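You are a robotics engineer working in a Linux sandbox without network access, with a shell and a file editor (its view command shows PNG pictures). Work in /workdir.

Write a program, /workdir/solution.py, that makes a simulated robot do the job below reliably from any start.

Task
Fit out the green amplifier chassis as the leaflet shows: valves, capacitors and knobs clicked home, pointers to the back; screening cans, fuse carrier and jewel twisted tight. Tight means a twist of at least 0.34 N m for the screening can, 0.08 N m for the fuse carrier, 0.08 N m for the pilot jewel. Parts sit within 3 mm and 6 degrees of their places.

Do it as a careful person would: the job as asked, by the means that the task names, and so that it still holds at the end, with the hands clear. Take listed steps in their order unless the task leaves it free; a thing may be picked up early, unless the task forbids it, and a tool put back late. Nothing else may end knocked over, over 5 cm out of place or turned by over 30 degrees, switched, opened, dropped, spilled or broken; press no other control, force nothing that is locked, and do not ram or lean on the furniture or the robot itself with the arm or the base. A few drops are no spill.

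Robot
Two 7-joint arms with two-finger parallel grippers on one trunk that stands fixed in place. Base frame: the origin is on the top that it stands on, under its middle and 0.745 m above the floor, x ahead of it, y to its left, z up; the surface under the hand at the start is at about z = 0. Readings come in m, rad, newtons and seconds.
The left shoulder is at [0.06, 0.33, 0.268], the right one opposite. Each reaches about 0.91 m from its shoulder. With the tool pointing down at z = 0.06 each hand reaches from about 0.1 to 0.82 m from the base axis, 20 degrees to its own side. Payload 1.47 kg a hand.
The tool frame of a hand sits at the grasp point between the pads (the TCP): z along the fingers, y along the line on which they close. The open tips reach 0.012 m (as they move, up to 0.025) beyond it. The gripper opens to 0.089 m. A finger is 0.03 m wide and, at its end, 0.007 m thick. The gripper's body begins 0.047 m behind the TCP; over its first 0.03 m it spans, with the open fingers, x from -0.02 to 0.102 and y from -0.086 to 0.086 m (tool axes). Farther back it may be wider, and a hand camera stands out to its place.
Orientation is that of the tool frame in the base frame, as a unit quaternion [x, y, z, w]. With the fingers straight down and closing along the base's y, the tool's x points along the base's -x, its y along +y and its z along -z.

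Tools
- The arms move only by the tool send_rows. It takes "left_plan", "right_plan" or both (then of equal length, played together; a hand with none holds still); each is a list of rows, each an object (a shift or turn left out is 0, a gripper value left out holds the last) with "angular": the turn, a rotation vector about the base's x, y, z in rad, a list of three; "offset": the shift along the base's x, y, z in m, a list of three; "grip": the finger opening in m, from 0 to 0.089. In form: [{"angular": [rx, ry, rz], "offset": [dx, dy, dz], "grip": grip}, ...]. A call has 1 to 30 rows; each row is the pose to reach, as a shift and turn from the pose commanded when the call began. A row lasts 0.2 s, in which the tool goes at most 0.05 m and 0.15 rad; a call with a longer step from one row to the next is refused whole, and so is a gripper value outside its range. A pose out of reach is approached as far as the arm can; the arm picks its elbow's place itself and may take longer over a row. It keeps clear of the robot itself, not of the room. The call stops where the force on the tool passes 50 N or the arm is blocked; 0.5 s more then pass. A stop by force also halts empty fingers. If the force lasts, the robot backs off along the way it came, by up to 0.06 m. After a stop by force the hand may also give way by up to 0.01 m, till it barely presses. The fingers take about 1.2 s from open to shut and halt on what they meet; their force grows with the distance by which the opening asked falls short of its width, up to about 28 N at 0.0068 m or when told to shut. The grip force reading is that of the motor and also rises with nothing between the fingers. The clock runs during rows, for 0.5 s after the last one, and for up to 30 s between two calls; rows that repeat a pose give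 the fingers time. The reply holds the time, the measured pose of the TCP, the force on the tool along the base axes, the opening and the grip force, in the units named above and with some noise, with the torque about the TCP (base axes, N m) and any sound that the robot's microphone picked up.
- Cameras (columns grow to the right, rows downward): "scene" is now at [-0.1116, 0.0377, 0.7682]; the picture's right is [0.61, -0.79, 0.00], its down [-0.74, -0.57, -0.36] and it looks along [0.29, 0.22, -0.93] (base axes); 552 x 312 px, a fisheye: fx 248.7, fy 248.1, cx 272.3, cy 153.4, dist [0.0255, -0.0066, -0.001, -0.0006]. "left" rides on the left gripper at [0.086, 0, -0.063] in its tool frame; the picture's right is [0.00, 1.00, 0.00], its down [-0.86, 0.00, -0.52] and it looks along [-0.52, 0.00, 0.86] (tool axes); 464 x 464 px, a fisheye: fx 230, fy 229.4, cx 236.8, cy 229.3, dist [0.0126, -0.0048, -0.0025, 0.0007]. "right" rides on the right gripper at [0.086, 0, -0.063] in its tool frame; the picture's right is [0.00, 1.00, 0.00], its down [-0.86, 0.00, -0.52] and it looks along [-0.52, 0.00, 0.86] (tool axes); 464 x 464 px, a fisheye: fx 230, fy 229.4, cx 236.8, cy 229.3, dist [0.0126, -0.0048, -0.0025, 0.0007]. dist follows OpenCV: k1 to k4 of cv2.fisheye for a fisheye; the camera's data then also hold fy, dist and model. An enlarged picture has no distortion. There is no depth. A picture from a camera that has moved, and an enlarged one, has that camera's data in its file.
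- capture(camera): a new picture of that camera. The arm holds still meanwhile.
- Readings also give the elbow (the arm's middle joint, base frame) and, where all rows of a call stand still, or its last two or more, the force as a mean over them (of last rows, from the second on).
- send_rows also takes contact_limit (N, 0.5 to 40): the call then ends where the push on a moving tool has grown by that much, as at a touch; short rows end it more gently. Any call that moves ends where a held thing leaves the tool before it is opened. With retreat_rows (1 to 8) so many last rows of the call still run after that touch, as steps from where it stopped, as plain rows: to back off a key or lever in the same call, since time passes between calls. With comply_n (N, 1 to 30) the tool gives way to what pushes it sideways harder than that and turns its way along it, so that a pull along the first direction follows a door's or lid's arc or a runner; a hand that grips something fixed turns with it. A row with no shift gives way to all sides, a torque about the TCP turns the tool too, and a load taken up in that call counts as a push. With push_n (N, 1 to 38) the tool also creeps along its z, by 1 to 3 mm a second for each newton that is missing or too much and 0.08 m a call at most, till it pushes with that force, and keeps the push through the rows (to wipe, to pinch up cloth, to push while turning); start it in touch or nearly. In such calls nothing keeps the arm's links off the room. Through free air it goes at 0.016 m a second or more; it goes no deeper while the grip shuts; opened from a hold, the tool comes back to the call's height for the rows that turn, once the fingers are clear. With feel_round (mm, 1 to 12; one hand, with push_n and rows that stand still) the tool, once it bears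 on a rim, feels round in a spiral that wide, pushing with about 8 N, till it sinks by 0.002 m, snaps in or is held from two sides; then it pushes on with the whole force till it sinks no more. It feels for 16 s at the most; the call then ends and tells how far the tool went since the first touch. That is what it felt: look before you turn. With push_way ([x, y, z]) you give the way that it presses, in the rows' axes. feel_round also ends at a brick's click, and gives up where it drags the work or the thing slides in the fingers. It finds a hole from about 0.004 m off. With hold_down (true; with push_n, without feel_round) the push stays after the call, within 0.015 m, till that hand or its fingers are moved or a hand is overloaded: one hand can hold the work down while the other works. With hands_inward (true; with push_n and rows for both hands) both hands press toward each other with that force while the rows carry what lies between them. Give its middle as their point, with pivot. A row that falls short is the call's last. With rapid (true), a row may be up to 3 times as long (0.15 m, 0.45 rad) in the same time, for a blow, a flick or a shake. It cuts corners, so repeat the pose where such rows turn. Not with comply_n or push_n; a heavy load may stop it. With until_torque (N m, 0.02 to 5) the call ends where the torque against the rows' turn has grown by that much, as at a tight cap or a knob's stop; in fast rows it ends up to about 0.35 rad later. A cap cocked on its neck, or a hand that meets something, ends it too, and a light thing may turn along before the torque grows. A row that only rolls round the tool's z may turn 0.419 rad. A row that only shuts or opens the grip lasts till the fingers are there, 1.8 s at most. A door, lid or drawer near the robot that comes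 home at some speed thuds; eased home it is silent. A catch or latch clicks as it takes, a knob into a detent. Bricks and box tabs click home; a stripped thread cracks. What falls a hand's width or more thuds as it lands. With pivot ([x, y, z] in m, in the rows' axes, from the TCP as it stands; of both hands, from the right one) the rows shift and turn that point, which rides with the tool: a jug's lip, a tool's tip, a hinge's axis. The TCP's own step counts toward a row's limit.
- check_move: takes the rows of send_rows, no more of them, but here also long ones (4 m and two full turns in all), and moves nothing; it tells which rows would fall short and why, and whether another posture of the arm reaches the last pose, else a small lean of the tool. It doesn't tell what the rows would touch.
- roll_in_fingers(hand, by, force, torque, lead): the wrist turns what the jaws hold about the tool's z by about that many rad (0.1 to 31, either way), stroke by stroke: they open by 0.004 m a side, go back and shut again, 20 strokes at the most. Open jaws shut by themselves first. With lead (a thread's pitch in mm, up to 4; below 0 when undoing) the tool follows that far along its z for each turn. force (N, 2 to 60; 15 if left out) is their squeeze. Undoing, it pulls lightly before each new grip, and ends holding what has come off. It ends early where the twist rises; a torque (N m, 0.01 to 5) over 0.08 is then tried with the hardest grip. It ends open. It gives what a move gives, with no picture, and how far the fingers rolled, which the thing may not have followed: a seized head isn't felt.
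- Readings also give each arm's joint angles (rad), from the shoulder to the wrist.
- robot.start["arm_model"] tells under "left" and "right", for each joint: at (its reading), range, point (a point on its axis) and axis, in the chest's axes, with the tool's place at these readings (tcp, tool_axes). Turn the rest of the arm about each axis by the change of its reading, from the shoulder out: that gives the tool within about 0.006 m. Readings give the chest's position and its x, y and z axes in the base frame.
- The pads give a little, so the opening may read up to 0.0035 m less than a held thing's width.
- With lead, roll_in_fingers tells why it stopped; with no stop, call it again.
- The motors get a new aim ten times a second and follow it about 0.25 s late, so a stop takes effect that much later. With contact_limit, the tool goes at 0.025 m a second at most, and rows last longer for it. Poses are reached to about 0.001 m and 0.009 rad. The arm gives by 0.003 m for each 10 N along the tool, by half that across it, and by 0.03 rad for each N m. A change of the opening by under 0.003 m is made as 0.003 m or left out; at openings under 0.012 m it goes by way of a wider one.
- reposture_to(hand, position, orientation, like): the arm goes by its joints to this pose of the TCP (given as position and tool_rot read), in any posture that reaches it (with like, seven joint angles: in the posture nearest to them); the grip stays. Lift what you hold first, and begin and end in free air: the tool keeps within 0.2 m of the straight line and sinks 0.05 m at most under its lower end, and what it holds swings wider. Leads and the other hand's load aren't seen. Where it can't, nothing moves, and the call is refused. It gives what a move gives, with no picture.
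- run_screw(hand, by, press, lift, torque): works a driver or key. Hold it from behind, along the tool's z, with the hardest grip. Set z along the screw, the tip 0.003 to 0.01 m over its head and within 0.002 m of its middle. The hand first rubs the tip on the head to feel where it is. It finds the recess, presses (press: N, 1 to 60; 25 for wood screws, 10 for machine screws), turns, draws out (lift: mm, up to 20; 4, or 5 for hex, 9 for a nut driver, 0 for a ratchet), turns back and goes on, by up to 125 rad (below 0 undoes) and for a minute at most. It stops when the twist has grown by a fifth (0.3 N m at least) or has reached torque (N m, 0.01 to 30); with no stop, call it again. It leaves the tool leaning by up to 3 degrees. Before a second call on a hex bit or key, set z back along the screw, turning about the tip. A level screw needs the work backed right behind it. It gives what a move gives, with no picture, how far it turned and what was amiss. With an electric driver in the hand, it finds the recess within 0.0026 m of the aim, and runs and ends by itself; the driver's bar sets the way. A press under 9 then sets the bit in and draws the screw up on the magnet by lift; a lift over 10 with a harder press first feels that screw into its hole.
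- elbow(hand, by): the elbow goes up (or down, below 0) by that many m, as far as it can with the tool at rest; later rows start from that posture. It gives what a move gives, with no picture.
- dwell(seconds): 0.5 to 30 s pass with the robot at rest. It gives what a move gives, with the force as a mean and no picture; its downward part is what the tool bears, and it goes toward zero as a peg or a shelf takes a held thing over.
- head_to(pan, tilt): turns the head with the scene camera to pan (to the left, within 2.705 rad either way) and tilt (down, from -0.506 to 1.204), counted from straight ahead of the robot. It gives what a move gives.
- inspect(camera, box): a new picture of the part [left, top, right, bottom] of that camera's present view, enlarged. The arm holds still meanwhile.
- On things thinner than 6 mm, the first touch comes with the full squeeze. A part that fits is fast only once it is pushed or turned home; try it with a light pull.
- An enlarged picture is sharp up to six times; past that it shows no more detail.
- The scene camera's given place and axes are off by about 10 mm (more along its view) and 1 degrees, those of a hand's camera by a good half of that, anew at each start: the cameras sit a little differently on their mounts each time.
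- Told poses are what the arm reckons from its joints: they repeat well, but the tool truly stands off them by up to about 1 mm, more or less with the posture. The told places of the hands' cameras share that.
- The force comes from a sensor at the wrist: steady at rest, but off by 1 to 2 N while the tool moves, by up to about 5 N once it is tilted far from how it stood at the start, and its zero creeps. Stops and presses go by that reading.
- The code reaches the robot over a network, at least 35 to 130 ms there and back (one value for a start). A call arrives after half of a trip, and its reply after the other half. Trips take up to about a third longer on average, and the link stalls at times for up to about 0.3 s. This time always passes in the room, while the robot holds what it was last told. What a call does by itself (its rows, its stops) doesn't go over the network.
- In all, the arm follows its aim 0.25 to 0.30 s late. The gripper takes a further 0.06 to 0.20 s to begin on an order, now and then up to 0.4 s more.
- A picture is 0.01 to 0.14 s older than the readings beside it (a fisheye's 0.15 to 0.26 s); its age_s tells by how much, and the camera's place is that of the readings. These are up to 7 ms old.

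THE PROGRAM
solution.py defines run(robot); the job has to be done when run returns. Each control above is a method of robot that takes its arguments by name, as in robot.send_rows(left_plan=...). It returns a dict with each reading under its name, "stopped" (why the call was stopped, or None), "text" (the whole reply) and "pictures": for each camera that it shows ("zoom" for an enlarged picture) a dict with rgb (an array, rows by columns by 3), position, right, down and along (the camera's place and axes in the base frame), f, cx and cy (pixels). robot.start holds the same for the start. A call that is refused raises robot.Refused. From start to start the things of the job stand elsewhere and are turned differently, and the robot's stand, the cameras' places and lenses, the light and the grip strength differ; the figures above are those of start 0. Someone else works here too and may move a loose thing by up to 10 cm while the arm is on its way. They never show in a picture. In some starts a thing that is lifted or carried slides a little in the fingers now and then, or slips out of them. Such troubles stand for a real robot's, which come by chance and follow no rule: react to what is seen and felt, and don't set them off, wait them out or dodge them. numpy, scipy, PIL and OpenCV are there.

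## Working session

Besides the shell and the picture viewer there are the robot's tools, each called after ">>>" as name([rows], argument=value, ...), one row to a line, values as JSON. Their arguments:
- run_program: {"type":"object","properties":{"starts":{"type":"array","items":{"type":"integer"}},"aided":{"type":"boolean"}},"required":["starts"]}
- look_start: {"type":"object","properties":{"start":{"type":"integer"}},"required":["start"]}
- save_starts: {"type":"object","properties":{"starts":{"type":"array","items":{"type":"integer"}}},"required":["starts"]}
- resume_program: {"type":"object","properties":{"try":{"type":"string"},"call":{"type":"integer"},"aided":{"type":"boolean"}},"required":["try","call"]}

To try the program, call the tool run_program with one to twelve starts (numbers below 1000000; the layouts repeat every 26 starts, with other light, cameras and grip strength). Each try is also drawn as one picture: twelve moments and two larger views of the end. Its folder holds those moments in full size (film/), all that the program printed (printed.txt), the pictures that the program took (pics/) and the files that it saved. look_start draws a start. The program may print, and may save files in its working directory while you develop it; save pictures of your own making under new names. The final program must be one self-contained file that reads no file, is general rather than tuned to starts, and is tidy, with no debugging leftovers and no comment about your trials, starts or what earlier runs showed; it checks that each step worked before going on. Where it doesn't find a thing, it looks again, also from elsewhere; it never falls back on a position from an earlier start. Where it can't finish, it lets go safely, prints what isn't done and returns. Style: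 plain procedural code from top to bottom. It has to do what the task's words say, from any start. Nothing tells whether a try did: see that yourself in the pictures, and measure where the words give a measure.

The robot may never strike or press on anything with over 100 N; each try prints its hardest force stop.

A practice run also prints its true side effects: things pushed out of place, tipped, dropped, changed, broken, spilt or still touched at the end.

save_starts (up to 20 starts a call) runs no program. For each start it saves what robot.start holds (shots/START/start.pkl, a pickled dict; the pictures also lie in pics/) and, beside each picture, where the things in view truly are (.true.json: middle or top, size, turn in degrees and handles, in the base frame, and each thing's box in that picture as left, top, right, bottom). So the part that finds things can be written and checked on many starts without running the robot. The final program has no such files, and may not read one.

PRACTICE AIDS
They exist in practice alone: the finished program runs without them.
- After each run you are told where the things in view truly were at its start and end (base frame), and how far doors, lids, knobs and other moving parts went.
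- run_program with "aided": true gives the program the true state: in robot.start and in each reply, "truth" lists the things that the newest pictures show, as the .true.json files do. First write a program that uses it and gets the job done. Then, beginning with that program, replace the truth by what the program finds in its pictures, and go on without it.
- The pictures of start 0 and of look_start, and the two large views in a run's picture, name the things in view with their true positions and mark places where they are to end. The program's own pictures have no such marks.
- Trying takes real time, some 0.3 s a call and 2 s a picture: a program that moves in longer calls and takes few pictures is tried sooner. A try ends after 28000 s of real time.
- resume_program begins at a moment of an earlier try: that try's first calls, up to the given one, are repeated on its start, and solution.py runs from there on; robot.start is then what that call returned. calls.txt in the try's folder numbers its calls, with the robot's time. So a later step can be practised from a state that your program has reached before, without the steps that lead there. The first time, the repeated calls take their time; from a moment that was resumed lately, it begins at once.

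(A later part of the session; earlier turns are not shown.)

```bash
mkdir -p /workdir/dev/src; cd /workdir/dev/src; cat > a_base.py <<'EOF'
"""Fit out the green amplifier chassis.

The program finds the chassis, calibrates the hand cameras on its sockets and surveys the bench.
Then it takes the parts in the leaflet's order: it looks at each from close by, stands it up if it
lies, brings it over its place and pushes or twists it home. All lengths are in metres unless a
table says mm. The bench frame has its origin on the table under the middle of the chassis, x along
the row of sockets towards the small ones and y to the back.
"""
import cv2
import numpy as np
from scipy.optimize import least_squares
from scipy.sparse.csgraph import dijkstra
from scipy.spatial.transform import Rotation

MM = 0.001
UP = np.array([0.0, 0.0, 1.0])
HANDS = ('left', 'right')
NOW = {}        # the robot and its latest readings
BENCH = {}      # the bench frame and the fixed solids round it
PARTS = []      # the parts as last seen, loose or fitted
HELD = {}       # hand -> the part in it, with its pose in the tool frame
MOUNTS = {}     # hand -> where its camera sits, and the correction to that
RANDOM = np.random.default_rng(1)


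# ---------------------------------------------------------------- geometry

def vec(*values):
    return np.array(values, float)


def unit(v):
    return v / np.maximum(np.linalg.norm(v, axis=-1, keepdims=True), 1e-12)


def turn(vector):
    return Rotation.from_rotvec(vector).as_matrix()


def turn_between(start, end):
    return Rotation.from_matrix(end @ start.T).as_rotvec()


def about_z(angle):
    c, s, o = np.cos(angle), np.sin(angle), np.zeros(np.shape(angle))
    return np.stack([c, -s, o, s, c, o, o, o, o + 1], -1).reshape(np.shape(angle) + (3, 3))


def about_y(angle):
    c, s, o = np.cos(angle), np.sin(angle), np.zeros(np.shape(angle))
    return np.stack([c, o, s, o, o + 1, o, -s, o, c], -1).reshape(np.shape(angle) + (3, 3))


def frame(z, x=(1.0, 0.02, 0.01)):
    """Axes with this z, and with their x as near to the given one as can be."""
    z = unit(np.asarray(z, float))
    x = unit(x - z * np.dot(z, x))
    return np.stack([x, np.cross(z, x), z], -1)


def on_bench(x, y, z):
    """The base-frame point for bench coordinates in mm."""
    return BENCH['origin'] + BENCH['axes'] @ vec(x, y, z) * MM


def in_bench(points):
    return (points - BENCH['origin']) @ BENCH['axes'] / MM


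EOF
cat > b_arm.py <<'EOF'
# ---------------------------------------------------------------- the arms

UPPER_ARM, FOREARM, WRIST = vec(0.0525, 0, 0.293), vec(-0.0775, 0, 0.3425), vec(-0.076, 0, 0.2468)
SHOULDER = {'left': vec(0.06, 0.33, 0.268), 'right': vec(0.06, -0.33, 0.268)}
JOINT_SIGN = {'left': vec(-1, 1, -1, 1, -1, 1, -1), 'right': np.ones(7)}
JOINT_LOW = vec(-2.9, -1.9, -2.9, 0.05, -2.9, -1.5, -2.9)
JOINT_HIGH = vec(2.9, 1.9, 2.9, 3.05, 2.9, 2.4, 2.9)
JOINT_WEIGHT = vec(1, 1, 1, 1, 0.8, 0.8, 0.6)


def forward(hand, joints):
    """Tool position and axes, elbow, wrist and the forearm's direction for one or many postures."""
    q = np.moveaxis(joints * JOINT_SIGN[hand], -1, 0)
    upper = about_z(q[0]) @ about_y(q[1]) @ about_z(q[2])
    fore = upper @ about_y(q[3])
    last = fore @ about_z(q[4]) @ about_y(q[5])
    elbow = SHOULDER[hand] + upper @ UPPER_ARM
    wrist = elbow + fore @ FOREARM
    return wrist + last @ WRIST, last @ about_z(q[6] + np.pi), elbow, wrist, fore[..., 2]


def within_limits(joints):
    return ((joints > JOINT_LOW) & (joints < JOINT_HIGH)).all(-1)


def postures(hand, position, axes, count=90):
    """The postures that reach a tool pose, sampled over the last joint."""
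    q7 = np.tile(np.linspace(-2.85, 2.85, count), 2)
    last = axes @ about_z(-q7 - np.pi)
    span = position - last @ WRIST - SHOULDER[hand]
    a, b = np.linalg.norm(UPPER_ARM), np.linalg.norm(FOREARM)
    bend = ((span ** 2).sum(1) - a * a - b * b) / (2 * a * b)
    q4 = np.arccos(bend.clip(-1, 1)) + np.arctan2(*UPPER_ARM[::2]) - np.arctan2(*FOREARM[::2])
    local = about_y(-q4) @ UPPER_ARM + FOREARM
    u, v = (span * last[:, :, 0]).sum(1), (span * last[:, :, 2]).sum(1)
    share = local[:, 2] / np.hypot(u, v)
    good = (np.abs(bend) < 0.985) & (np.abs(share) < 1)
    angle = np.arctan2(u, v) + np.repeat([1, -1], count) * np.arccos(share.clip(-1, 1))
    z = np.sin(angle)[:, None] * last[:, :, 0] + np.cos(angle)[:, None] * last[:, :, 2]
    x = (span - local[:, 2:] * z) / local[:, :1]
    fore = np.stack([x, np.cross(z, x), z], -1)
    y = np.einsum('nji,nj->ni', fore, last[:, :, 1])
    q5, q6 = np.arctan2(-y[:, 0], y[:, 1]), (2 - angle) % (2 * np.pi) - 2
    upper = fore @ about_y(-q4)
    found = []
    for s in (1, -1):
        q1 = np.arctan2(s * upper[:, 1, 2], s * upper[:, 0, 2])
        q3 = np.arctan2(s * upper[:, 2, 1], -s * upper[:, 2, 0])
        q = np.c_[q1, s * np.arccos(upper[:, 2, 2].clip(-1, 1)), q3, q4, q5, q6, q7] * JOINT_SIGN[hand]
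        found.append(q[good & within_limits(q)])
    return np.vstack(found)


def awkwardness(hand, joints):
    """Low for a posture with the elbow up and the joints well inside their ranges."""
    room = np.minimum(joints - JOINT_LOW, JOINT_HIGH - joints)
    return (4 * (0.57 - forward(hand, joints)[2][..., 2]) + 0.15 * joints[..., 2] ** 2
            + 0.12 * joints[..., 4] ** 2 + 0.05 * joints[..., 0] ** 2 + 2 * (0.2 - room).clip(0).sum(-1))


def follow(hand, joints, position, axes):
    """The posture in which the arm arrives when rows lead it to a pose nearby, or None."""
    for _ in range(25):
        p, r = forward(hand, joints + np.vstack([np.zeros(7), 1e-5 * np.eye(7)]))[:2]
        error = np.r_[position - p[0], 0.3 * turn_between(r[0], axes)]
        if np.linalg.norm(error) < 3e-4:
            return joints if within_limits(joints) else None
        spin = (r[1:] @ r[0].T)[:, [2, 0, 1], [1, 2, 0]]
        slope = np.c_[p[1:] - p[0], 0.3 * spin].T / 1e-5
        step = slope.T @ np.linalg.solve(slope @ slope.T + 1e-4 * np.eye(6), error)
        joints = joints + step * min(1.0, 0.25 / np.abs(step).max())
    return None


def fingertip(gap):
    """How far the fingertips reach beyond the TCP at this opening."""
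    return np.sqrt(0.055 ** 2 - (gap / 2 - 0.0089) ** 2) - 0.030


def hand_balls(gap):
    """The gripper as balls (x, y, z, radius) in the tool frame."""
    tip, half = fingertip(gap) / MM, gap / 2 / MM
    balls = [(0, 0, -130, 39), (0, 0, -165, 42), (-44, 0, -100, 24), (88, 0, -83, 27), (55, 0, -112, 14)]
    for s in (1, -1):
        balls += [(x, s * (half + y), tip, 0) for x in (-15, -5, 5, 15) for y in (0, 6)]
        balls += [(x, s * (half + 3.5), tip - z, 3.5) for x in (-11.5, 11.5) for z in (7, 16, 26, 38)]
        balls += [(x, s * (half + 5.5), tip - z, 5.5) for x in (-4, 4) for z in (14, 25)]
        balls += [(0, s * (half + 10), -20, 11), (0, s * (half + 20), -38, 14), (0, s * (half + 30), -57, 16),
                  (0, s * 32, -70, 24), (0, s * 11, -70, 24), (0, s * 24, -100, 31), (0, s * 40, -165, 18)]
    return np.array(balls) * MM


def arm_balls(hand, joints):
    """The arm from the flange back to the elbow, as centres (..., n, 3) and radii."""
    position, axes, elbow, wrist, along = forward(hand, joints)
    centres = [position - back * axes[..., 2] for back in (0.205, 0.25)]
    centres += [wrist - back * along for back in (0, 0.07, 0.14, 0.21, 0.28)]
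    centres += [elbow, elbow + 0.35 * (SHOULDER[hand] - elbow)]
    return np.stack(centres, -2), vec(50, 55, 70, 62, 56, 58, 66, 82, 68) * MM


EOF
cat > c_world.py <<'EOF'
# ---------------------------------------------------------------- the room

BOARD_TOP = 12
BOXES = {                                   # bench mm: x, y and z from and to
    'board': (-408, 398, -163, 113, 0, BOARD_TOP),
    'chassis': (-160, 160, -85, 85, 0, 62),
    'transformer': (-158, -78, 26, 85, 0, 134),
    'choke': (72, 152, 26, 85, 0, 134),
    'rack': (-326, -190, -110, 100, 0, 30),
    'block': (318, 362, -80, -36, 0, 40),
    'cloth': (-680, -430, -360, -70, 0, 60),
    'back wall': (-900, 1300, 378, 600, 0, 1500),
    'side wall': (-900, -715, -600, 600, 0, 1500),
    'cabinet': (790, 1300, -100, 600, 0, 300),
}
PLACES = {                                  # bench mm: x, y, and the radius and top of the fitting there
    'knob': [(x, -62, 5, 77) for x in (128, 80, 32, -16)],
    'jewel': [(-73, -62, 10, 82)],
    'fuse': [(-129, -62, 9.5, 82)],
    'capacitor': [(-36, 52, 21.5, 80), (19, 52, 21.5, 80)],
    'small valve': [(x, -8, 11.5, 76) for x in (39, 85, 131)],
    'can': [(x, -8, 11.5, 76) for x in (39, 85, 131)],
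    'black valve': [(-16, -8, 16.5, 76), (-71, -8, 16.5, 76)],
    'brown valve': [(-126, -8, 16.5, 76)],
}


def box(x0, x1, y0, y1, z0, z1):
    middle = on_bench((x0 + x1) / 2, (y0 + y1) / 2, (z0 + z1) / 2)
    return middle, BENCH['axes'], vec(x1 - x0, y1 - y0, z1 - z0) * MM / 2


def rod(start, end, radius):
    return (start + end) / 2, frame(end - start), vec(radius, np.linalg.norm(end - start) / 2)


def set_bench(origin, yaw):
    """Lay the fixed solids out round the chassis. A solid is its middle, its axes and its half sizes."""
    BENCH.update(origin=origin, yaw=yaw, axes=about_z(yaw))
    solids = {name: box(*limits) for name, limits in BOXES.items()}
    for x, y, radius, top in {place for places in PLACES.values() for place in places}:
        solids[x, y] = rod(on_bench(x, y, 60), on_bench(x, y, top), radius * MM)
    solids['leaflet'] = (on_bench(0, 290, 130), BENCH['axes'] @ turn([-0.48, 0, 0]), vec(218, 35, 190) * MM)
    solids['poster'] = box(-260, 260, 325, 400, 0, 370)
    solids['pole foot'] = rod(vec(0, 0, 0), vec(0, 0, 0.04), 0.053)
    solids['pole neck'] = rod(vec(0, 0, 0), vec(0, 0, 0.12), 0.042)
    solids['bracket'] = (vec(-0.022, 0.003, 0.115), np.eye(3), vec(0.112, 0.033, 0.018))
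    solids['pole'] = rod(vec(0.01, 0.005, 0.1), vec(-0.03, 0.005, 0.7), 0.028)
    solids['head'] = rod(vec(-0.06, 0, 0.66), vec(-0.06, 0, 0.9), 0.12)
    for hand, top in SHOULDER.items():
        solids[hand, 'foot'] = rod(top * (1, 1, 0), top * (1, 1, 0.06), 0.064)
        solids[hand, 'column'] = rod(top * (1, 1, 0), top, 0.056)
        solids[hand, 'shoulder'] = rod(top - 0.075 * UP, top + 0.07 * UP, 0.095)
    BENCH['solids'] = solids


def distance(points, solid):
    middle, axes, half = solid
    q = np.abs((points - middle) @ axes)
    if len(half) == 2:
        q = np.stack([np.hypot(q[..., 0], q[..., 1]), q[..., 2]], -1)
    q = q - half
    return np.linalg.norm(q.clip(0), axis=-1) + q.max(-1).clip(None, 0)


def clearance(centres, radii, solids, far=0.04):
    """The room between sets of balls (..., n, 3) and the table or the solids, up to far."""
    flat = centres.reshape(-1, 3)
    radius = np.broadcast_to(radii, centres.shape[:-1]).ravel()
    room = (flat[:, 2] - radius).clip(None, far)
    low, high = flat - (radius + far)[:, None], flat + (radius + far)[:, None]
    lowest, highest = low.min(0), high.max(0)
    for middle, axes, half in solids:
        extent = np.abs(axes) @ half[[0, -2, -1]]
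        if (lowest < middle + extent).all() and (highest > middle - extent).all():
            near = np.flatnonzero(((low < middle + extent) & (high > middle - extent)).all(1))
            room[near] = np.minimum(room[near], distance(flat[near], (middle, axes, half)) - radius[near])
    return room.reshape(centres.shape[:-1]).min(-1)


def obstacles(hand, but=()):
    """All that this hand must keep clear of, the other arm included."""
    other = HANDS[hand == 'left']
    position, axes, elbow, wrist, _ = forward(other, joints_of(other))
    solids = [solid for name, solid in BENCH['solids'].items() if not any(name is b or name == b for b in but)]
    solids += [rod(position + 0.03 * axes[:, 2], position - 0.3 * axes[:, 2], 0.11),
               rod(wrist, elbow, 0.11), rod(elbow, SHOULDER[other], 0.085)]
    return solids + [solid for part in PARTS if not any(part is b for b in but) for solid in part_solids(part)]


def arm_room(hand, joints, balls, solids):
    """The clearance of the arm and of the balls at its tool, for postures (n, 7)."""
    position, axes, elbow = forward(hand, joints)[:3]
    at_tool = position[:, None] + balls[:, :3] @ axes.transpose(0, 2, 1)
    on_arm, radii = arm_balls(hand, joints)
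    outer = np.concatenate([at_tool, on_arm[:, :3]], 1) - SHOULDER[hand]
    upper = (elbow - SHOULDER[hand])[:, None]
    share = ((outer * upper).sum(-1) / (upper ** 2).sum(-1)).clip(0, 1)
    own = np.linalg.norm(outer - share[..., None] * upper, axis=-1) - np.r_[balls[:, 3], radii[:3]] - 0.065
    room = clearance(np.concatenate([at_tool, on_arm], 1), np.r_[balls[:, 3], radii], solids)
    return np.minimum(room, own.min(-1))


EOF
cat > d_motion.py <<'EOF'
# ---------------------------------------------------------------- motion

PARKED = {'left': vec(-1.5, -0.2, 0, 1.9, 0, 1.4, 1.5), 'right': vec(0.1, -0.9, 0, 2.55, 0, 1.5, -0.9)}


def call(name, **arguments):
    reply = getattr(NOW['robot'], name)(**arguments)
    NOW.update(reply)
    return reply


def joints_of(hand):
    return np.array(NOW[hand + '_joint angles'], float)


def pose_of(hand):
    return np.array(NOW[hand + '_position'], float), Rotation.from_quat(NOW[hand + '_tool_rot']).as_matrix()


def gap_of(hand):
    return NOW[hand + '_finger_gap']


def send(hand, rows, **options):
    return call('send_rows', **{hand + '_plan': rows}, **options)


def set_grip(hand, gap):
    return send(hand, [{'grip': float(gap)}])


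def slide(hand, position, axes=None, step=0.035, **options):
    """Move the tool along a straight line. True unless the robot stopped on the way."""
    while True:
        here, now = pose_of(hand)
        shift, spin = position - here, np.zeros(3) if axes is None else turn_between(now, axes)
        count = max(1, int(np.ceil(max(np.linalg.norm(shift) / step, np.linalg.norm(spin) / 0.13))))
        rows = [{'offset': (shift * k / count).tolist(), 'angular': (spin * k / count).tolist()}
                for k in range(1, min(count, 30) + 1)]
        if send(hand, rows, **options)['stopped']:
            return False
        if count <= 30:
            return True


def tool_balls(hand):
    """The gripper as it is now, with the part that it holds."""
    balls = hand_balls(gap_of(hand))
    return np.vstack([balls, part_balls(HELD[hand])]) if hand in HELD else balls


def swing_is_clear(hand, start, end, balls, solids, margins):
    """Whether the straight way in joint space is clear, and stays near the tool's straight line."""
    share = np.linspace(0, 1, int(np.abs(end - start).max() / 0.035) + 3)[:, None]
    joints = start + share * (end - start)
    way = forward(hand, joints)[0]
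    if np.linalg.norm(way - way[0] - share * (way[-1] - way[0]), axis=1).max() > 0.15:
        return False
    if way[:, 2].min() < min(way[0, 2], way[-1, 2]) - 0.035:
        return False
    gone = [np.linalg.norm(way - way[k], axis=1) + 0.1 * np.abs(joints - joints[k]).max(1) for k in (0, -1)]
    needed = np.minimum(0.02, np.minimum(margins[0] + 0.1 * gone[0], margins[1] + 0.1 * gone[1]) - 0.003)
    return bool((arm_room(hand, joints, balls, solids) > needed).all())


def find_way(hand, start, goal, balls, solids):
    """Postures to pass through on the way to the goal, the goal being the last; None if there is no way."""
    nodes = [start, goal]
    for joints in (start, goal):
        position, axes = forward(hand, joints)[:2]
        inward = unit(SHOULDER[hand] - position) * (1, 1, 0)
        for shift in (0.07 * UP, 0.16 * UP, 0.1 * UP + 0.08 * inward, 0.1 * UP - 0.1 * inward, -0.1 * axes[:, 2]):
            nodes.append(follow(hand, joints, position + shift, axes))
    for share in (0, 0.25, 0.5, 0.75, 1):
        q = start + share * (goal - start)
        nodes += [vec(q[0] + q[2], lean, 0, bend, 0, np.pi - lean - bend, q[6])
                  for lean, bend in ((-0.1, 2.0), (-0.4, 2.1), (0.2, 1.6))]
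        nodes += list(q + (0, -0.2, 0, -0.2, 0, 0, 0) + 0.4 * RANDOM.standard_normal((6, 7)))
    nodes = np.array(nodes[:2] + [q for q in nodes[2:] if q is not None and within_limits(q)])
    room = arm_room(hand, nodes, balls, solids)
    keep = np.r_[True, True, room[2:] > 0.012]
    nodes, room = nodes[keep], room[keep]
    change = np.abs(nodes[:, None] - nodes) * JOINT_WEIGHT
    cost, checked = change.max(-1) + 0.15 * change.sum(-1) + 0.6, set()
    for _ in range(400):
        total, before = dijkstra(cost, indices=1, return_predecessors=True)
        if not np.isfinite(total[0]):
            break
        way = [0]
        while way[-1] != 1:
            way.append(before[way[-1]])
        for a, b in zip(way, way[1:]):
            if (a, b) not in checked and not swing_is_clear(hand, nodes[a], nodes[b], balls, solids, room[[a, b]]):
                cost[a, b] = cost[b, a] = 0
                break
            checked.add((a, b))
        else:
            return nodes[way[1:]]
    return None


def swing(hand, joints, pose=None):
    position, axes = pose or forward(hand, joints)[:2]
    try:
        reply = call('reposture_to', hand=hand, position=position.tolist(), like=joints.tolist(),
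                     orientation=Rotation.from_matrix(axes).as_quat().tolist())
    except NOW['robot'].Refused:
        return False
    return not reply['stopped']


def travel(hand, goal, pose=None):
    """Take the arm through free air to a posture, and to the exact tool pose if one is given."""
    for _ in range(3):
        was_holding = hand in HELD and gap_of(hand) > 0.005
        way = find_way(hand, joints_of(hand), goal, tool_balls(hand), obstacles(hand))
        if way is not None and all(swing(hand, q) for q in way[:-1]) and swing(hand, goal, pose):
            return True
        if was_holding and not holding(hand):
            break
    return False


def take_turn(hand):
    """Park the other arm, so that this one has the bench to itself."""
    other = HANDS[hand == 'left']
    if np.linalg.norm(pose_of(other)[0] - forward(other, PARKED[other])[0]) > 0.02:
        travel(other, PARKED[other])


def best_posture(hand, position, axes, balls, solids, margin, near=None):
    """The easiest clear posture for a tool pose, with its cost; (None, inf) if there is none."""
    options = postures(hand, position, axes)
    if len(options):
        cost = awkwardness(hand, options)
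        if near is not None:
            cost = cost + 0.3 * (np.abs(options - near) * JOINT_WEIGHT).max(1)
        order = np.argsort(cost)
        order = np.r_[order[:4], order[4:40:3]]
        room = arm_room(hand, options[order], balls, solids)
        cost = np.where(room > margin, cost[order] - 15 * room, np.inf)
        if cost.min() < 4:
            return options[order[cost.argmin()]], cost.min()
    return None, np.inf


EOF
cat > e_camera.py <<'EOF'
# ---------------------------------------------------------------- cameras

def told_view(picture):
    view = dict(picture, eye=np.array(picture['position'], float))
    view['axes'] = np.stack([picture['right'], picture['down'], picture['along']], -1).astype(float)
    return view


def corrected(view, correction):
    return dict(view, eye=view['eye'] + view['axes'] @ correction[:3], axes=view['axes'] @ turn(correction[3:6]))


def note_mounts(pictures):
    for hand in HANDS:
        view, (position, axes) = told_view(pictures[hand]), pose_of(hand)
        MOUNTS[hand] = dict(view, eye=axes.T @ (view['eye'] - position), axes=axes.T @ view['axes'], fix=np.zeros(6))


def view_from(hand, position, axes):
    """The hand camera's view with the tool at this pose, without a picture."""
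    mount = MOUNTS[hand]
    return corrected(dict(mount, eye=position + axes @ mount['eye'], axes=axes @ mount['axes']), mount['fix'])


def project(view, points):
    local = (points - view['eye']) @ view['axes']
    if view.get('model') != 'fisheye':
        return local[..., :2] / local[..., 2:].clip(1e-3) * view['f'] + (view['cx'], view['cy'])
    angle = np.arctan2(np.linalg.norm(local[..., :2], axis=-1, keepdims=True), local[..., 2:])
    radius = angle * np.polyval([*view['dist'][::-1], 1], angle ** 2)
    return unit(local[..., :2]) * radius * (view['f'], view['fy']) + (view['cx'], view['cy'])


def sample(image, pixels):
    """The image's values at pixel positions (rows, columns, 2); 0 outside it."""
    pixels = pixels.astype(np.float32)
    return cv2.remap(image, pixels[..., 0], pixels[..., 1], cv2.INTER_LINEAR)


def grid(middle, axes, half, step):
    """Points (rows, columns, 3) on the plane through the middle along the first two axes."""
    count = np.round(np.broadcast_to(half, 2) / step).astype(int)
    x, y = np.meshgrid(np.arange(-count[0], count[0] + 1) * step, np.arange(-count[1], count[1] + 1) * step)
    return middle + x[..., None] * axes[:, 0] + y[..., None] * axes[:, 1]


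def zoom(hand, point, half):
    """An enlarged picture of what lies within about half of the point, or None if that is out of view."""
    view = view_from(hand, *pose_of(hand))
    u, v = project(view, point)
    size = np.clip(view['f'] * half / np.linalg.norm(point - view['eye']), 20, 150)
    height, width = view['rgb'].shape[:2]
    if not (10 < u < width - 10 and 10 < v < height - 10):
        return None
    u, v = np.clip(u, size, width - size), np.clip(v, size, height - size)
    reply = call('inspect', camera=hand, box=[int(u - size), int(v - size), int(u + size), int(v + size)])
    return dict(corrected(told_view(reply['pictures']['zoom']), MOUNTS[hand]['fix']), hand=hand)


def go_and_settle(hand, joints, pose=None):
    if not travel(hand, joints, pose):
        return False
    call('dwell', seconds=0.5)
    return True


EOF
cat > f_bench.py <<'EOF'
# ---------------------------------------------------------------- the chassis and the calibration

SOCKETS = [place for kind in ('brown valve', 'black valve', 'small valve') for place in PLACES[kind]]


def green_outline(view, middle, half):
    """Origin and yaw of the chassis, roughly, from its green top; None if the picture doesn't show it."""
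    step = 0.002
    points = grid(vec(*middle[:2], 0.062), np.eye(3), half, step)
    rgb = sample(view['rgb'], project(view, points)).astype(np.float32) + 4
    red, green, blue = np.moveaxis(rgb, -1, 0)
    mask = (green > 1.22 * red) & (green > 1.06 * blue) & (green > 25)
    mask = cv2.morphologyEx(mask.astype(np.uint8), cv2.MORPH_OPEN, np.ones((4, 4)))
    outlines = cv2.findContours(cv2.morphologyEx(mask, cv2.MORPH_CLOSE, np.ones((7, 7))), cv2.RETR_EXTERNAL,
                                cv2.CHAIN_APPROX_SIMPLE)[0]
    for outline in sorted(outlines, key=cv2.contourArea, reverse=True):
        centre, sides, angle = cv2.minAreaRect(outline)
        if 0.29 < max(sides) * step < 0.42 and 0.15 < min(sides) * step < 0.27:
            origin = points[0, 0] * (1, 1, 0) + vec(*centre, 0) * step
            yaw = np.radians(angle + 90 * (sides[1] > sides[0]))
            local = (points - origin) @ about_z(yaw)
            row = (np.abs(local[..., 1]) < 0.035) & (np.abs(local[..., 0]) < 0.145)
            white = row & (blue > np.percentile(blue[row], 88))
            return origin, yaw + np.pi * (np.median(local[white, 0]) < 0)
    return None


def find_chassis():
    for pan, tilt in ((0.5, 1.0), (0.0, 0.9), (1.0, 0.9), (-0.5, 0.9), (0.5, 0.7)):
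        call('head_to', pan=pan, tilt=tilt)
        view = told_view(call('capture', camera='scene')['pictures']['scene'])
        found = green_outline(view, vec(0.45, 0.1), (0.5, 0.7))
        if found:
            set_bench(*found)
            return True
    return False


def find_socket(view, place, reach):
    """Where the ring of contacts of this socket shows in the plane of its top, or None."""
    step, octal = 0.0002, place[2] > 14
    if octal:
        dots = [(8.7 * np.cos(a), 8.7 * np.sin(a), 1.6) for a in np.arange(8) * np.pi / 4]
    else:
        dots = [(6.1 * np.cos(a), 6.1 * np.sin(a), 1.05) for a in np.arange(9) * np.pi / 5] + [(0, 0, 2.8)]
    half = 0.0124 if octal else 0.009
    flat = grid(np.zeros(3), np.eye(3), half, step) / MM
    pattern = sum(((r - np.hypot(flat[..., 0] - x, flat[..., 1] - y)) / 0.4 + 0.5).clip(0, 1) for x, y, r in dots)
    middle = on_bench(place[0], place[1], place[3])
    patch = sample(view['rgb'][..., 1], project(view, grid(middle, BENCH['axes'], half + reach, step)))
    match = cv2.matchTemplate(patch.astype(np.float32), (pattern if octal else -pattern).astype(np.float32),
                              cv2.TM_CCOEFF_NORMED)
    _, best, _, (u, v) = cv2.minMaxLoc(match)
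    if best < 0.6 or min(u, v) == 0 or max(u, v) == len(match) - 1:
        return None
    return middle + BENCH['axes'] @ vec(u - len(match) // 2, v - len(match) // 2, 0) * step


def adjust(hand, sightings):
    """Fit the camera's mount and the chassis to the sightings. Returns their scatter and the chassis."""
    def misses(x):
        shift, turned, errors = BENCH['origin'] + x[6:9], about_z(BENCH['yaw'] + x[9]), []
        for view, direction, place in sightings:
            view = corrected(view, x)
            local = (shift + turned @ vec(place[0], place[1], place[3]) * MM - view['eye']) @ view['axes']
            errors.append(np.cross(local, direction) / 0.0003)
        return np.r_[np.ravel(errors), (x[:6] + MOUNTS[hand]['fix']) / np.repeat([0.006, 0.012], 3), x[8] / 0.003]
    fit = least_squares(misses, np.zeros(10), loss='soft_l1', x_scale=0.01)
    return fit.x, 0.0003 * np.median(np.abs(fit.fun[:-7]))


def calibrate(hand):
    """Look at the sockets from several sides; correct the camera's mount and the bench frame."""
    middle = 0 if hand == 'left' else 75
    sightings, views = [], 0
    for yaw, lean, height, shift in ((1.6, 0.1, 0.33, 0), (0.2, 0.3, 0.24, -60), (-1.2, 0, 0.23, 50),
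                                     (-2.6, 0.4, 0.25, 0), (-3.6, 0, 0.3, 40), (2.2, 0.5, 0.22, 50),
                                     (0.9, 0, 0.23, 30), (-0.6, 0.4, 0.28, 0), (3.0, 0.2, 0.26, 60)):
        axes = about_z(BENCH['yaw'] + yaw) @ about_y(np.pi - lean)
        position = on_bench(middle + shift * (hand == 'left'), -20, 0) + (height + 0.06) * UP
        position = position - axes @ MOUNTS[hand]['eye']
        joints, _ = best_posture(hand, position, axes, tool_balls(hand), obstacles(hand), 0.02, joints_of(hand))
        if joints is None or not go_and_settle(hand, joints):
            continue
        if not sightings:
            wide = told_view(call('capture', camera=hand)['pictures'][hand])
            found = green_outline(wide, BENCH['origin'], 0.3)
            if found and hand == BENCH.setdefault('first look', hand):
                set_bench(*found)
        for group in (SOCKETS[:3], SOCKETS[3:]):
            view = zoom(hand, on_bench(np.mean([place[0] for place in group]), -8, 76), 0.085)
            for place in group if view else ():
                seen = find_socket(view, place, 0.02)
                if seen is not None:
                    sightings.append((view, unit((seen - view['eye']) @ view['axes']), place))
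        views += 1
        if views >= 6 and len(sightings) >= 24:
            break
    if len(sightings) < 12:
        return False
    change, scatter = adjust(hand, sightings)
    MOUNTS[hand]['fix'] = MOUNTS[hand]['fix'] + change[:6]
    set_bench(BENCH['origin'] + change[6:9], BENCH['yaw'] + change[9])
    return scatter < 0.0006


EOF
cd /workdir; cat > /tmp/t.py <<'EOF'
exec(''.join(open('dev/src/'+f).read() for f in ['a_base.py','b_arm.py','c_world.py','d_motion.py','e_camera.py','f_bench.py']))
np.set_printoptions(precision=3,suppress=True)
import pickle
st=pickle.load(open('shots/0/start.pkl','rb')); NOW.update(st); set_bench(vec(0.4555,0.2494,0),np.radians(-135))
for h in HANDS:
    p,R,E,W,_=forward(h,PARKED[h]); print(h,p,in_bench(p),R,E,in_bench(E),arm_room(h,PARKED[h][None],hand_balls(0.089),obstacles(h)))
    print(forward(h,joints_of(h))[0],pose_of(h)[0], find_way(h,joints_of(h),PARKED[h],hand_balls(0.089),obstacles(h)))
for s in range(26):
    st=pickle.load(open(f'shots/{s}/start.pkl','rb'))
    print(s,[None if f is None else (f[0][:2].round(3).tolist(),round(np.degrees(f[1]))) for f in [green_outline(told_view(st['pictures'][c]),vec(0.45,0.1),(0.5,0.7)) for c in ('scene','left','right')]])
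EOF
python3 /tmp/t.py
```

```text
left [0.09  0.758 0.355] [-101.432 -617.831  354.888] [[-0.99   0.141  0.003]
 [ 0.141  0.989  0.041]
 [ 0.003  0.041 -0.999]] [0.06  0.323 0.566] [ 227.772 -332.226  565.59 ] [0.04]
[0.398 0.38  0.362] [0.398 0.379 0.362] [[-1.5 -0.2  0.   1.9  0.   1.4  1.5]]
right [ 0.283 -0.308  0.294] [515.48  272.205 293.984] [[ 0.54   0.841 -0.008]
 [ 0.841 -0.54  -0.001]
 [-0.005 -0.007 -1.   ]] [-0.136 -0.35   0.491] [841.777   5.415 491.256] [0.014]
[0.498 0.033 0.294] [0.498 0.034 0.295] [[ 0.418 -0.4    0.     2.1    0.     1.442 -1.651]
 [ 0.1   -0.9    0.     2.55   0.     1.5   -0.9  ]]
0 [None, None, None]
1 [None, None, None]
2 [None, ([0.491, 0.286], 226), ([0.498, 0.28], 224)]
3 [([0.468, 0.273], 227), ([0.454, 0.248], 225), ([0.457, 0.254], 224)]
4 [None, None, None]
5 [None, ([0.459, 0.248], 226), None]
6 [None, None, None]
7 [None, None, None]
8 [None, None, ([0.453, 0.251], 225)]
9 [None, ([0.447, 0.257], 225), ([0.459, 0.245], 225)]
10 [None, None, None]
11 [None, None, None]
12 [None, None, None]
13 [None, None, ([0.457, 0.26], 225)]
14 [None, None, None]
15 [None, None, None]
16 [([0.441, 0.261], 225), ([0.455, 0.259], 225), ([0.449, 0.251], 226)]
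17 [([0.454, 0.255], 226), None, ([0.454, 0.244], 225)]
18 [None, None, ([0.467, 0.257], 225)]
19 [None, None, ([0.455, 0.245], 225)]
20 [None, ([0.459, 0.248], 225), None]
21 [None, None, ([0.45, 0.243], 225)]
22 [None, ([0.45, 0.251], 225), None]
23 [None, None, ([0.453, 0.252], 225)]
24 [([0.444, 0.25], 224), None, ([0.46, 0.243], 226)]
25 [None, None, None]
```

```bash
cd /workdir; cat > dev/load.py <<'EOF'
import glob,pickle,json,sys,time
exec(''.join(open(f).read() for f in sorted(glob.glob('/workdir/dev/src/[a-y]_*.py'))))
np.set_printoptions(precision=3,suppress=True,linewidth=170)
def std_bench(s): set_bench(vec(0.4555,0.2494,0)+(0.0355*vec(1,1,0) if s%26==2 else 0),np.radians(-135))
EOF
cat > /tmp/t.py <<'EOF'
exec(open('/workdir/dev/load.py').read())
ims=[]
for s in range(0,26,2):
    st=pickle.load(open(f'shots/{s}/start.pkl','rb')); std_bench(s); out=[]
    for c in ('scene','left'):
        v=told_view(st['pictures'][c])
        def col(pts): 
            a=sample(v['rgb'],project(v,np.array([[on_bench(*p) for p in pts]])))[0]; a=a[a.sum(1)>0]; return np.median(a,0).astype(int).tolist() if len(a) else None
        out+=[col([(x,-35,62) for x in range(-140,150,10)]),col([(x,-135,12) for x in range(-300,300,10)]),col([(x,-230,0) for x in range(-300,100,10)])]
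    print(s,out)
    v=told_view(st['pictures']['scene']); ims.append(sample(v['rgb'],project(v,grid(vec(0.45,0.2,0.062),np.eye(3),0.32,0.002)))[:,:,::-1])
cv2.imwrite('dev/v.png',np.vstack([np.hstack(ims[:5]),np.hstack(ims[5:10])]))
EOF
python3 /tmp/t.py
```

```text
0 [[63, 58, 49], [139, 114, 86], [217, 215, 206], [81, 98, 81], [165, 135, 103], [105, 110, 106]]
2 [[57, 69, 53], [117, 101, 83], [172, 167, 158], [65, 86, 71], [147, 124, 96], [109, 119, 115]]
4 [[59, 76, 59], [145, 117, 87], [105, 110, 102], [64, 80, 64], [143, 117, 87], [100, 106, 99]]
6 [[65, 80, 68], [132, 108, 86], [112, 117, 117], [65, 82, 70], [140, 115, 91], [108, 113, 112]]
8 [[52, 62, 53], [124, 99, 78], [78, 80, 80], [70, 89, 77], [152, 123, 100], [103, 106, 109]]
10 [[63, 66, 47], [154, 107, 73], [178, 148, 130], [84, 95, 75], [182, 140, 102], [128, 125, 115]]
12 [[56, 72, 57], [140, 113, 87], [96, 98, 93], [78, 92, 73], [167, 135, 100], [116, 117, 109]]
14 [[64, 75, 61], [154, 119, 90], [230, 215, 205], [86, 107, 88], [182, 154, 120], [131, 139, 134]]
16 [[67, 86, 73], [155, 130, 104], [106, 115, 115], [76, 99, 83], [162, 136, 107], [115, 122, 120]]
18 [[67, 82, 62], [149, 122, 93], [237, 234, 219], [83, 101, 79], [166, 136, 99], [123, 126, 114]]
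20 [[58, 46, 35], [122, 98, 73], [93, 94, 88], [62, 81, 66], [141, 120, 92], [107, 117, 111]]
22 [[58, 73, 58], [141, 116, 88], [109, 110, 104], [61, 90, 80], [126, 123, 104], [94, 114, 118]]
24 [[63, 87, 70], [154, 137, 106], [178, 184, 178], [91, 112, 91], [179, 147, 112], [133, 139, 131]]
```

View /workdir/dev/v.png

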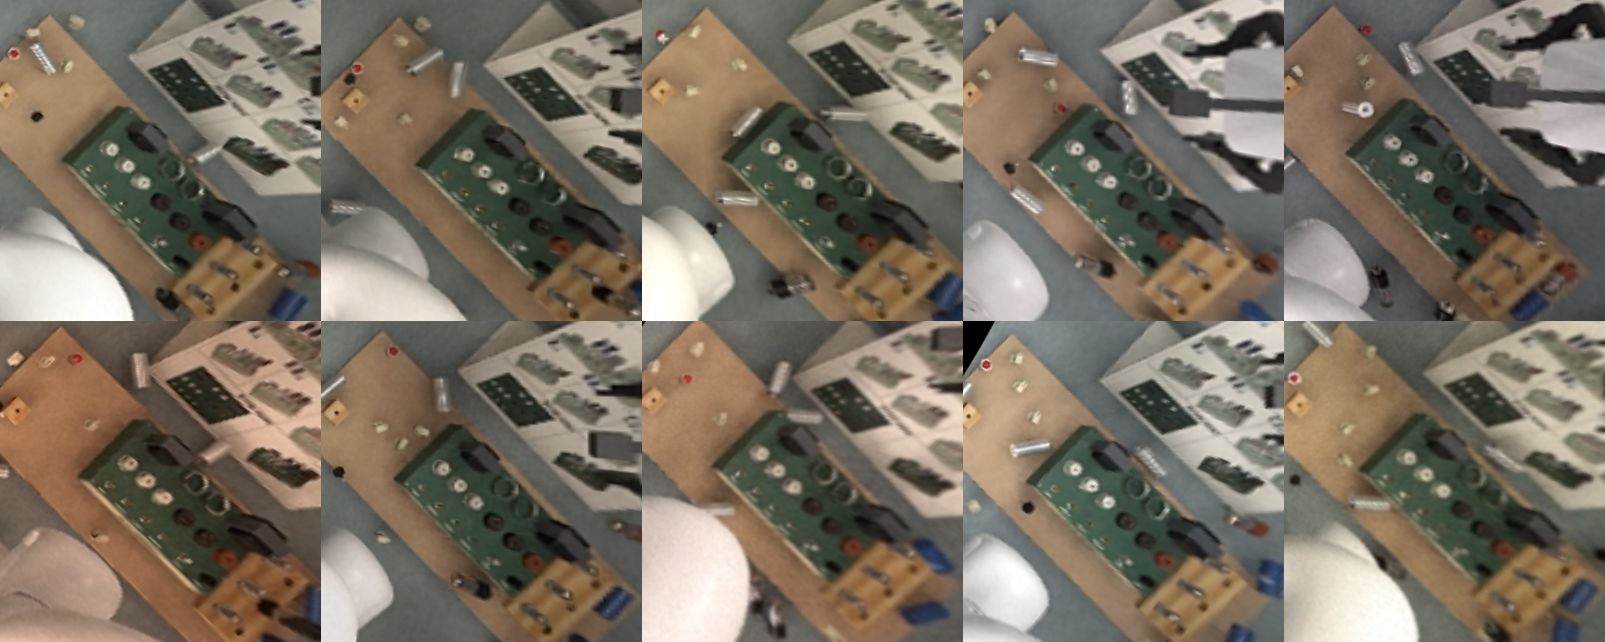

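```bash
cd /workdir; python3 - <<'EOF'
import re
s=open('dev/src/f_bench.py').read()
a=s.index('def green_outline'); b=s.index('def find_socket')
s=s[:a]+'''def match_chassis(view, middle, half, step, yaws):
    """Origin and yaw of the chassis, roughly, from its green top and its light sockets; or None."""
    points = grid(vec(*middle[:2], 0.066), np.eye(3), half, step)
    red, green, blue = np.log(sample(view['rgb'], project(view, points)) + np.float32(8)).transpose(2, 0, 1)
    greenness = green - (red + blue) / 2
    image = np.dstack([((greenness - np.median(greenness)) / 0.14).clip(-0.2, 1), green])
    best = (0.3, None)
    for yaw in yaws:
        x, y, _ = (grid(np.zeros(3), np.eye(3), 0.212, step) @ about_z(yaw) / MM).transpose(2, 0, 1)
        top, rim = (np.abs(x) < 160) & (np.abs(y) < 85), (np.abs(x) < 182) & (np.abs(y) < 107)
        light, dark = [np.any([np.hypot(x - s[0], y - s[1]) < 14 for s in group], 0)
                       for group in (SOCKETS[3:], SOCKETS[:3])]
        painted = top & ~light & ~dark & ~((np.abs(x) > 78) & (y > 28))
        pattern = np.dstack([painted / painted.sum() - (rim & ~top) / (rim & ~top).sum(),
                             0.2 * (light / light.sum() - dark / dark.sum())])
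        _, score, _, (u, v) = cv2.minMaxLoc(cv2.matchTemplate(image, pattern.astype(np.float32), cv2.TM_CCORR))
        if score > best[0]:
            best = (score, (points[v + len(x) // 2, u + len(x) // 2] * (1, 1, 0), yaw))
    return best[1]


def find_chassis():
    for pan, tilt in ((0.5, 1.0), (0.0, 0.9), (1.0, 0.9), (-0.5, 0.9), (0.5, 0.7)):
        call('head_to', pan=pan, tilt=tilt)
        view = told_view(call('capture', camera='scene')['pictures']['scene'])
        found = match_chassis(view, vec(0.45, 0.1), (0.55, 0.7), 0.004, np.radians(np.arange(-180, 180, 3)))
        if found:
            set_bench(*found)
            return True
    return False


'''+s[b:]
s=s.replace('''            found = green_outline(wide, BENCH['origin'], 0.3)
            if found and hand == BENCH.setdefault('first look', hand):
                set_bench(*found)
''','''            found = match_chassis(wide, BENCH['origin'], 0.27, 0.002, BENCH['yaw'] + np.radians(np.arange(-6, 7)))
            if found:
                set_bench(*found)
''').replace("        if not sightings:\n","        if not sightings and not BENCH.get('exact'):\n")
s=s.replace('''    set_bench(BENCH['origin'] + change[6:9], BENCH['yaw'] + change[9])
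    return''','''    set_bench(BENCH['origin'] + change[6:9], BENCH['yaw'] + change[9])
    BENCH['exact'] = True
    return''')
open('dev/src/f_bench.py','w').write(s)
EOF
cat > /tmp/t.py <<'EOF'
exec(open('/workdir/dev/load.py').read().replace("sorted(glob","sorted(glob"))
src=open('/workdir/dev/src/f_bench.py').read().replace('return best[1]','return best'); exec(src)
for s in range(26):
    st=pickle.load(open(f'shots/{s}/start.pkl','rb')); std_bench(s); t=time.time()
    sc,f=match_chassis(told_view(st['pictures']['scene']),vec(0.45,0.1),(0.55,0.7),0.004,np.radians(np.arange(-180,180,3)))
    s2,g=match_chassis(told_view(st['pictures']['left']),f[0],0.27,0.002,f[1]+np.radians(np.arange(-6,7)))
    print(s,round(sc,2),in_bench(f[0])[:2].round(),round(np.degrees(f[1])),round(s2,2),in_bench(g[0])[:2].round(),round(np.degrees(g[1])),round(time.time()-t,1))
EOF
python3 /tmp/t.py
```

```text
0 0.89 [  5. -26.] -132 1.0 [ 6. -7.] -134 0.9
1 0.84 [-1. -3.] -135 1.03 [ -4. -11.] -135 0.9
2 0.85 [-4. 23.] -135 1.01 [ 4. -3.] -134 0.9
3 0.84 [-29.  -3.] -135 1.05 [ 8. -3.] -135 0.9
4 0.84 [-32.  11.] -135 1.01 [5. 3.] -135 0.9
5 0.81 [-15.  -6.] -135 0.98 [1. 1.] -134 0.9
6 0.86 [  2. -17.] -135 1.0 [ 2. -0.] -135 0.8
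7 0.88 [-4. -0.] -135 0.99 [11. -6.] -134 0.8
8 0.91 [ 16. -14.] -135 1.01 [-2. -4.] -135 0.8
9 0.9 [13. -0.] -135 1.01 [  5. -14.] -134 0.9
10 0.79 [-23.  14.] -135 1.0 [-4. -3.] -134 0.8
11 0.86 [2. 6.] -135 1.05 [-4.  6.] -135 0.7
12 0.88 [-9. -6.] -135 0.99 [ 2. -9.] -135 0.9
13 0.89 [16.  3.] -138 0.88 [11. -0.] -135 0.8
14 0.83 [13. 11.] -135 0.96 [2. 6.] -134 0.9
15 0.91 [13. 11.] -135 0.97 [ 3. -4.] -135 1.0
16 0.9 [  5. -20.] -135 1.02 [ -2. -10.] -135 1.0
17 0.84 [-9. -6.] -135 1.0 [-2. -1.] -135 1.0
18 0.85 [ 2. 17.] -135 1.0 [-2. -4.] -135 0.9
19 0.92 [  2. -17.] -135 1.0 [3. 4.] -135 0.9
20 0.84 [ 16. -26.] -135 1.02 [ 2. -0.] -134 0.9
21 0.92 [  8. -28.] -132 0.99 [-5. -4.] -135 0.9
22 0.82 [ 2. 11.] -135 1.0 [ 6. -7.] -134 0.9
23 0.88 [-23.  -9.] -135 0.98 [-1. -3.] -134 0.9
24 0.83 [ 5. -9.] -135 1.01 [1. 4.] -135 0.9
25 0.82 [-26.  17.] -135 0.98 [-8. -7.] -136 0.9
```

```bash
cd /workdir; sed -i 's/best = (0.3, None)/best = (0.55, None)/' dev/src/f_bench.py
cat >> dev/src/e_camera.py <<'EOF'
def in_sight(eyes, point, solids):
    """Whether no solid stands between each eye and the point."""
    share = np.linspace(0, 1, 40)[:, None]
    first = point + 0.025 * unit(eyes - point)
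    return clearance(first[:, None] + share * (eyes - first)[:, None], 0.004 + 0.008 * (1 - share[:, 0]), solids) > 0


def look_at(hand, point, reach, side=UP, but=()):
    """Bring the camera to about this far from the point, and as near to this side of it as it can get."""
    sides = [UP] + [vec(np.sin(off) * np.cos(a), np.sin(off) * np.sin(a), np.cos(off))
                    for off in np.radians([16, 32, 46, 58]) for a in np.arange(16) * np.pi / 8]
    eyes = np.array([point + reach * more * s for s in sides for more in (1, 1.3, 1.7)])
    eyes = eyes[in_sight(eyes, point, obstacles(hand, but))]
    mount, (here, now), options = MOUNTS[hand], pose_of(hand), []
    for eye in eyes:
        cost = 3 * np.arccos(min(1, unit(eye - point) @ side)) + 1.5 * np.log(np.linalg.norm(eye - point) / reach)
        for axes in frame(point - eye) @ about_z(np.arange(12) * np.pi / 6) @ about_y(0.12):
            position = eye - axes @ mount['eye']
            if np.linalg.norm(position - 0.25 * axes[:, 2] - SHOULDER[hand]) < 0.7:
                options.append((cost + 0.3 * np.arccos(min(1, (np.sum(axes * now) - 1) / 2 + 1e-9)), position, axes))
    options.sort(key=lambda option: option[0])
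    balls, solids, found = tool_balls(hand), obstacles(hand), []
    for cost, position, axes in options:
        if len(found) >= 12 or (found and cost > min(f[0] for f in found)):
            break
        if clearance(position + balls[:, :3] @ axes.T, balls[:, 3], solids) > 0.025:
            joints, ease = best_posture(hand, position, axes, balls, solids, 0.015, joints_of(hand))
            if joints is not None:
                found.append((cost + ease, joints))
    return any(go_and_settle(hand, joints) for _, joints in sorted(found, key=lambda f: f[0])[:3])


EOF
cat > dev/src/z_dev.py <<'EOF'
import pickle, time
np.set_printoptions(precision=3, suppress=True, linewidth=170)
LOG=[]; TRUTH={}
_call=call
def call(name, **a):
    t0=NOW.get('clock',0); q0={h:joints_of(h) for h in HANDS}
    try: r=_call(name,**a)
    except Exception as e:
        print('REFUSED',name,str(e)[:200]); raise
    if name=='reposture_to':
        h=a['hand']; err=np.abs(joints_of(h)-a['like']).max()
        if VERB or err>0.1 or r['stopped']: print('  swing %s dq %.2f dt %.1f err %.2f'%(h,np.abs(q0[h]-a['like']).max(),r['clock']-t0,err),(1000*(pose_of(h)[0]-a['position'])).round(1),r['stopped'] or '')
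    if 'truth' in r: NOW['truth']=r['truth']
    return r
VERB=True
def keep(view,tag,**k):
    if view is None: return None
    v={a:b for a,b in view.items() if a!='rgb'}; v.update(k); v['tag']=tag; v['png']=cv2.imencode('.png',view['rgb'])[1]; v['truth']=NOW.get('truth'); v['clock']=NOW['clock']
    for h in HANDS: v[h]=(pose_of(h),joints_of(h),gap_of(h))
    v['bench']=(BENCH['origin'],BENCH['yaw']); LOG.append(v); return view
def save(): pickle.dump(LOG,open('log.pkl','wb'))
def wide(hand):
    return dict(corrected(told_view(call('capture',camera=hand)['pictures'][hand]),MOUNTS[hand]['fix']),hand=hand)
EOF
cat > dev/e13.py <<'EOF'
def part_solids(part): return []
def holding(hand): return True
SURVEY=[(-400,-130),(-420,140),(-150,-210),(-150,160),(100,160),(130,-190),(340,100),(350,-130)]
def run(robot):
    NOW.update(robot.start,robot=robot); note_mounts(robot.start['pictures'])
    print(find_chassis(),BENCH['origin'],np.degrees(BENCH['yaw']))
    for h in ('right','left'):
        take_turn(h); ok=calibrate(h); print(h,ok,BENCH['origin']*1000,np.degrees(BENCH['yaw']),MOUNTS[h]['fix'][:3]*1000,np.degrees(MOUNTS[h]['fix'][3:]),NOW['clock'])
    seen={}
    for x,y in SURVEY:
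        t=time.time(); ok=look_at(h,on_bench(x,y,15),0.36); print('survey',x,y,ok,in_bench(view_from(h,*pose_of(h))['eye']).round(),joints_of(h),'cpu %.1f'%(time.time()-t))
        keep(wide(h),'wide')
        for dx in (-80,80):
            for dy in (-80,80):
                keep(zoom(h,on_bench(x+dx,y+dy,15),0.11),'tile')
    for name,P,half,sides in [('block',(340,-58,30),0.05,[(0,-.6,.8),(-.6,0,.8)]),('rack',(-258,-5,25),0.12,[(0,0,1),(0,-.75,.66)]),('trans',(-118,55,100),0.08,[(0,-.75,.66),(0.7,-0.2,.7)]),('choke',(110,55,100),0.08,[(0,-.75,.66),(0.75,0,.66)]),('leaf',(200,230,60),0.2,[(0.8,-0.2,.55)]),('leaf',(-200,230,60),0.2,[(-0.4,-0.6,.7)])]:
        for s in sides:
            look_at(h,on_bench(*P),0.25,BENCH['axes']@unit(vec(*s)),but=list(BENCH['solids'])); keep(zoom(h,on_bench(*P),half),name)
    save()
EOF
cat > dev/build.sh <<'EOF'
#!/bin/bash
cd /workdir; cat dev/src/[a-y]_*.py dev/src/z_dev.py "$@" > solution.py; python3 -c "import ast;ast.parse(open('solution.py').read())"
EOF
chmod +x dev/build.sh
cat > /tmp/t.py <<'EOF'
exec(open('/workdir/dev/load.py').read())
st=pickle.load(open('shots/0/start.pkl','rb')); NOW.update(st); std_bench(0)
for q in [(0.3,-0.9,0,2.1,0,1.94,-1.9),(0.3,-0.8,0,2.15,0,1.79,-1.9),(0.35,-0.9,0,2.2,0,1.84,-2.0)]:
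    q=vec(*q); p,R,E,W,_=forward('right',q); print(p,in_bench(p),BENCH['axes'].T@R[:,0],R[:,2],in_bench(E),in_bench(W),arm_room('right',q[None],hand_balls(0.089),obstacles('right')))
EOF
python3 /tmp/t.py
```

```text
[ 0.223 -0.28   0.441] [538.417 209.657 440.918] [-0.156 -0.988 -0.001] [ 0.002  0.    -1.   ] [863.497  38.18  491.256] [605.986 174.015 687.597] [0.014]
[ 0.27  -0.265  0.414] [494.773 232.679 413.746] [-0.156 -0.988 -0.001] [ 0.002  0.    -1.   ] [842.913  49.038 509.796] [562.342 197.037 660.425] [0.021]
[ 0.237 -0.265  0.411] [518.173 209.667 410.872] [-0.006 -1.    -0.001] [ 0.001  0.001 -1.   ] [867.87   46.998 491.256] [587.438 177.447 657.55 ] [0.014]
```

```bash
cd /workdir; sed -i "s/'right': vec(0.1, -0.9, 0, 2.55, 0, 1.5, -0.9)/'right': vec(0.25, -0.8, 0, 2.12, 0, 1.82, -1.9)/" dev/src/d_motion.py; dev/build.sh dev/e13.py
```

```text
(no output)
```

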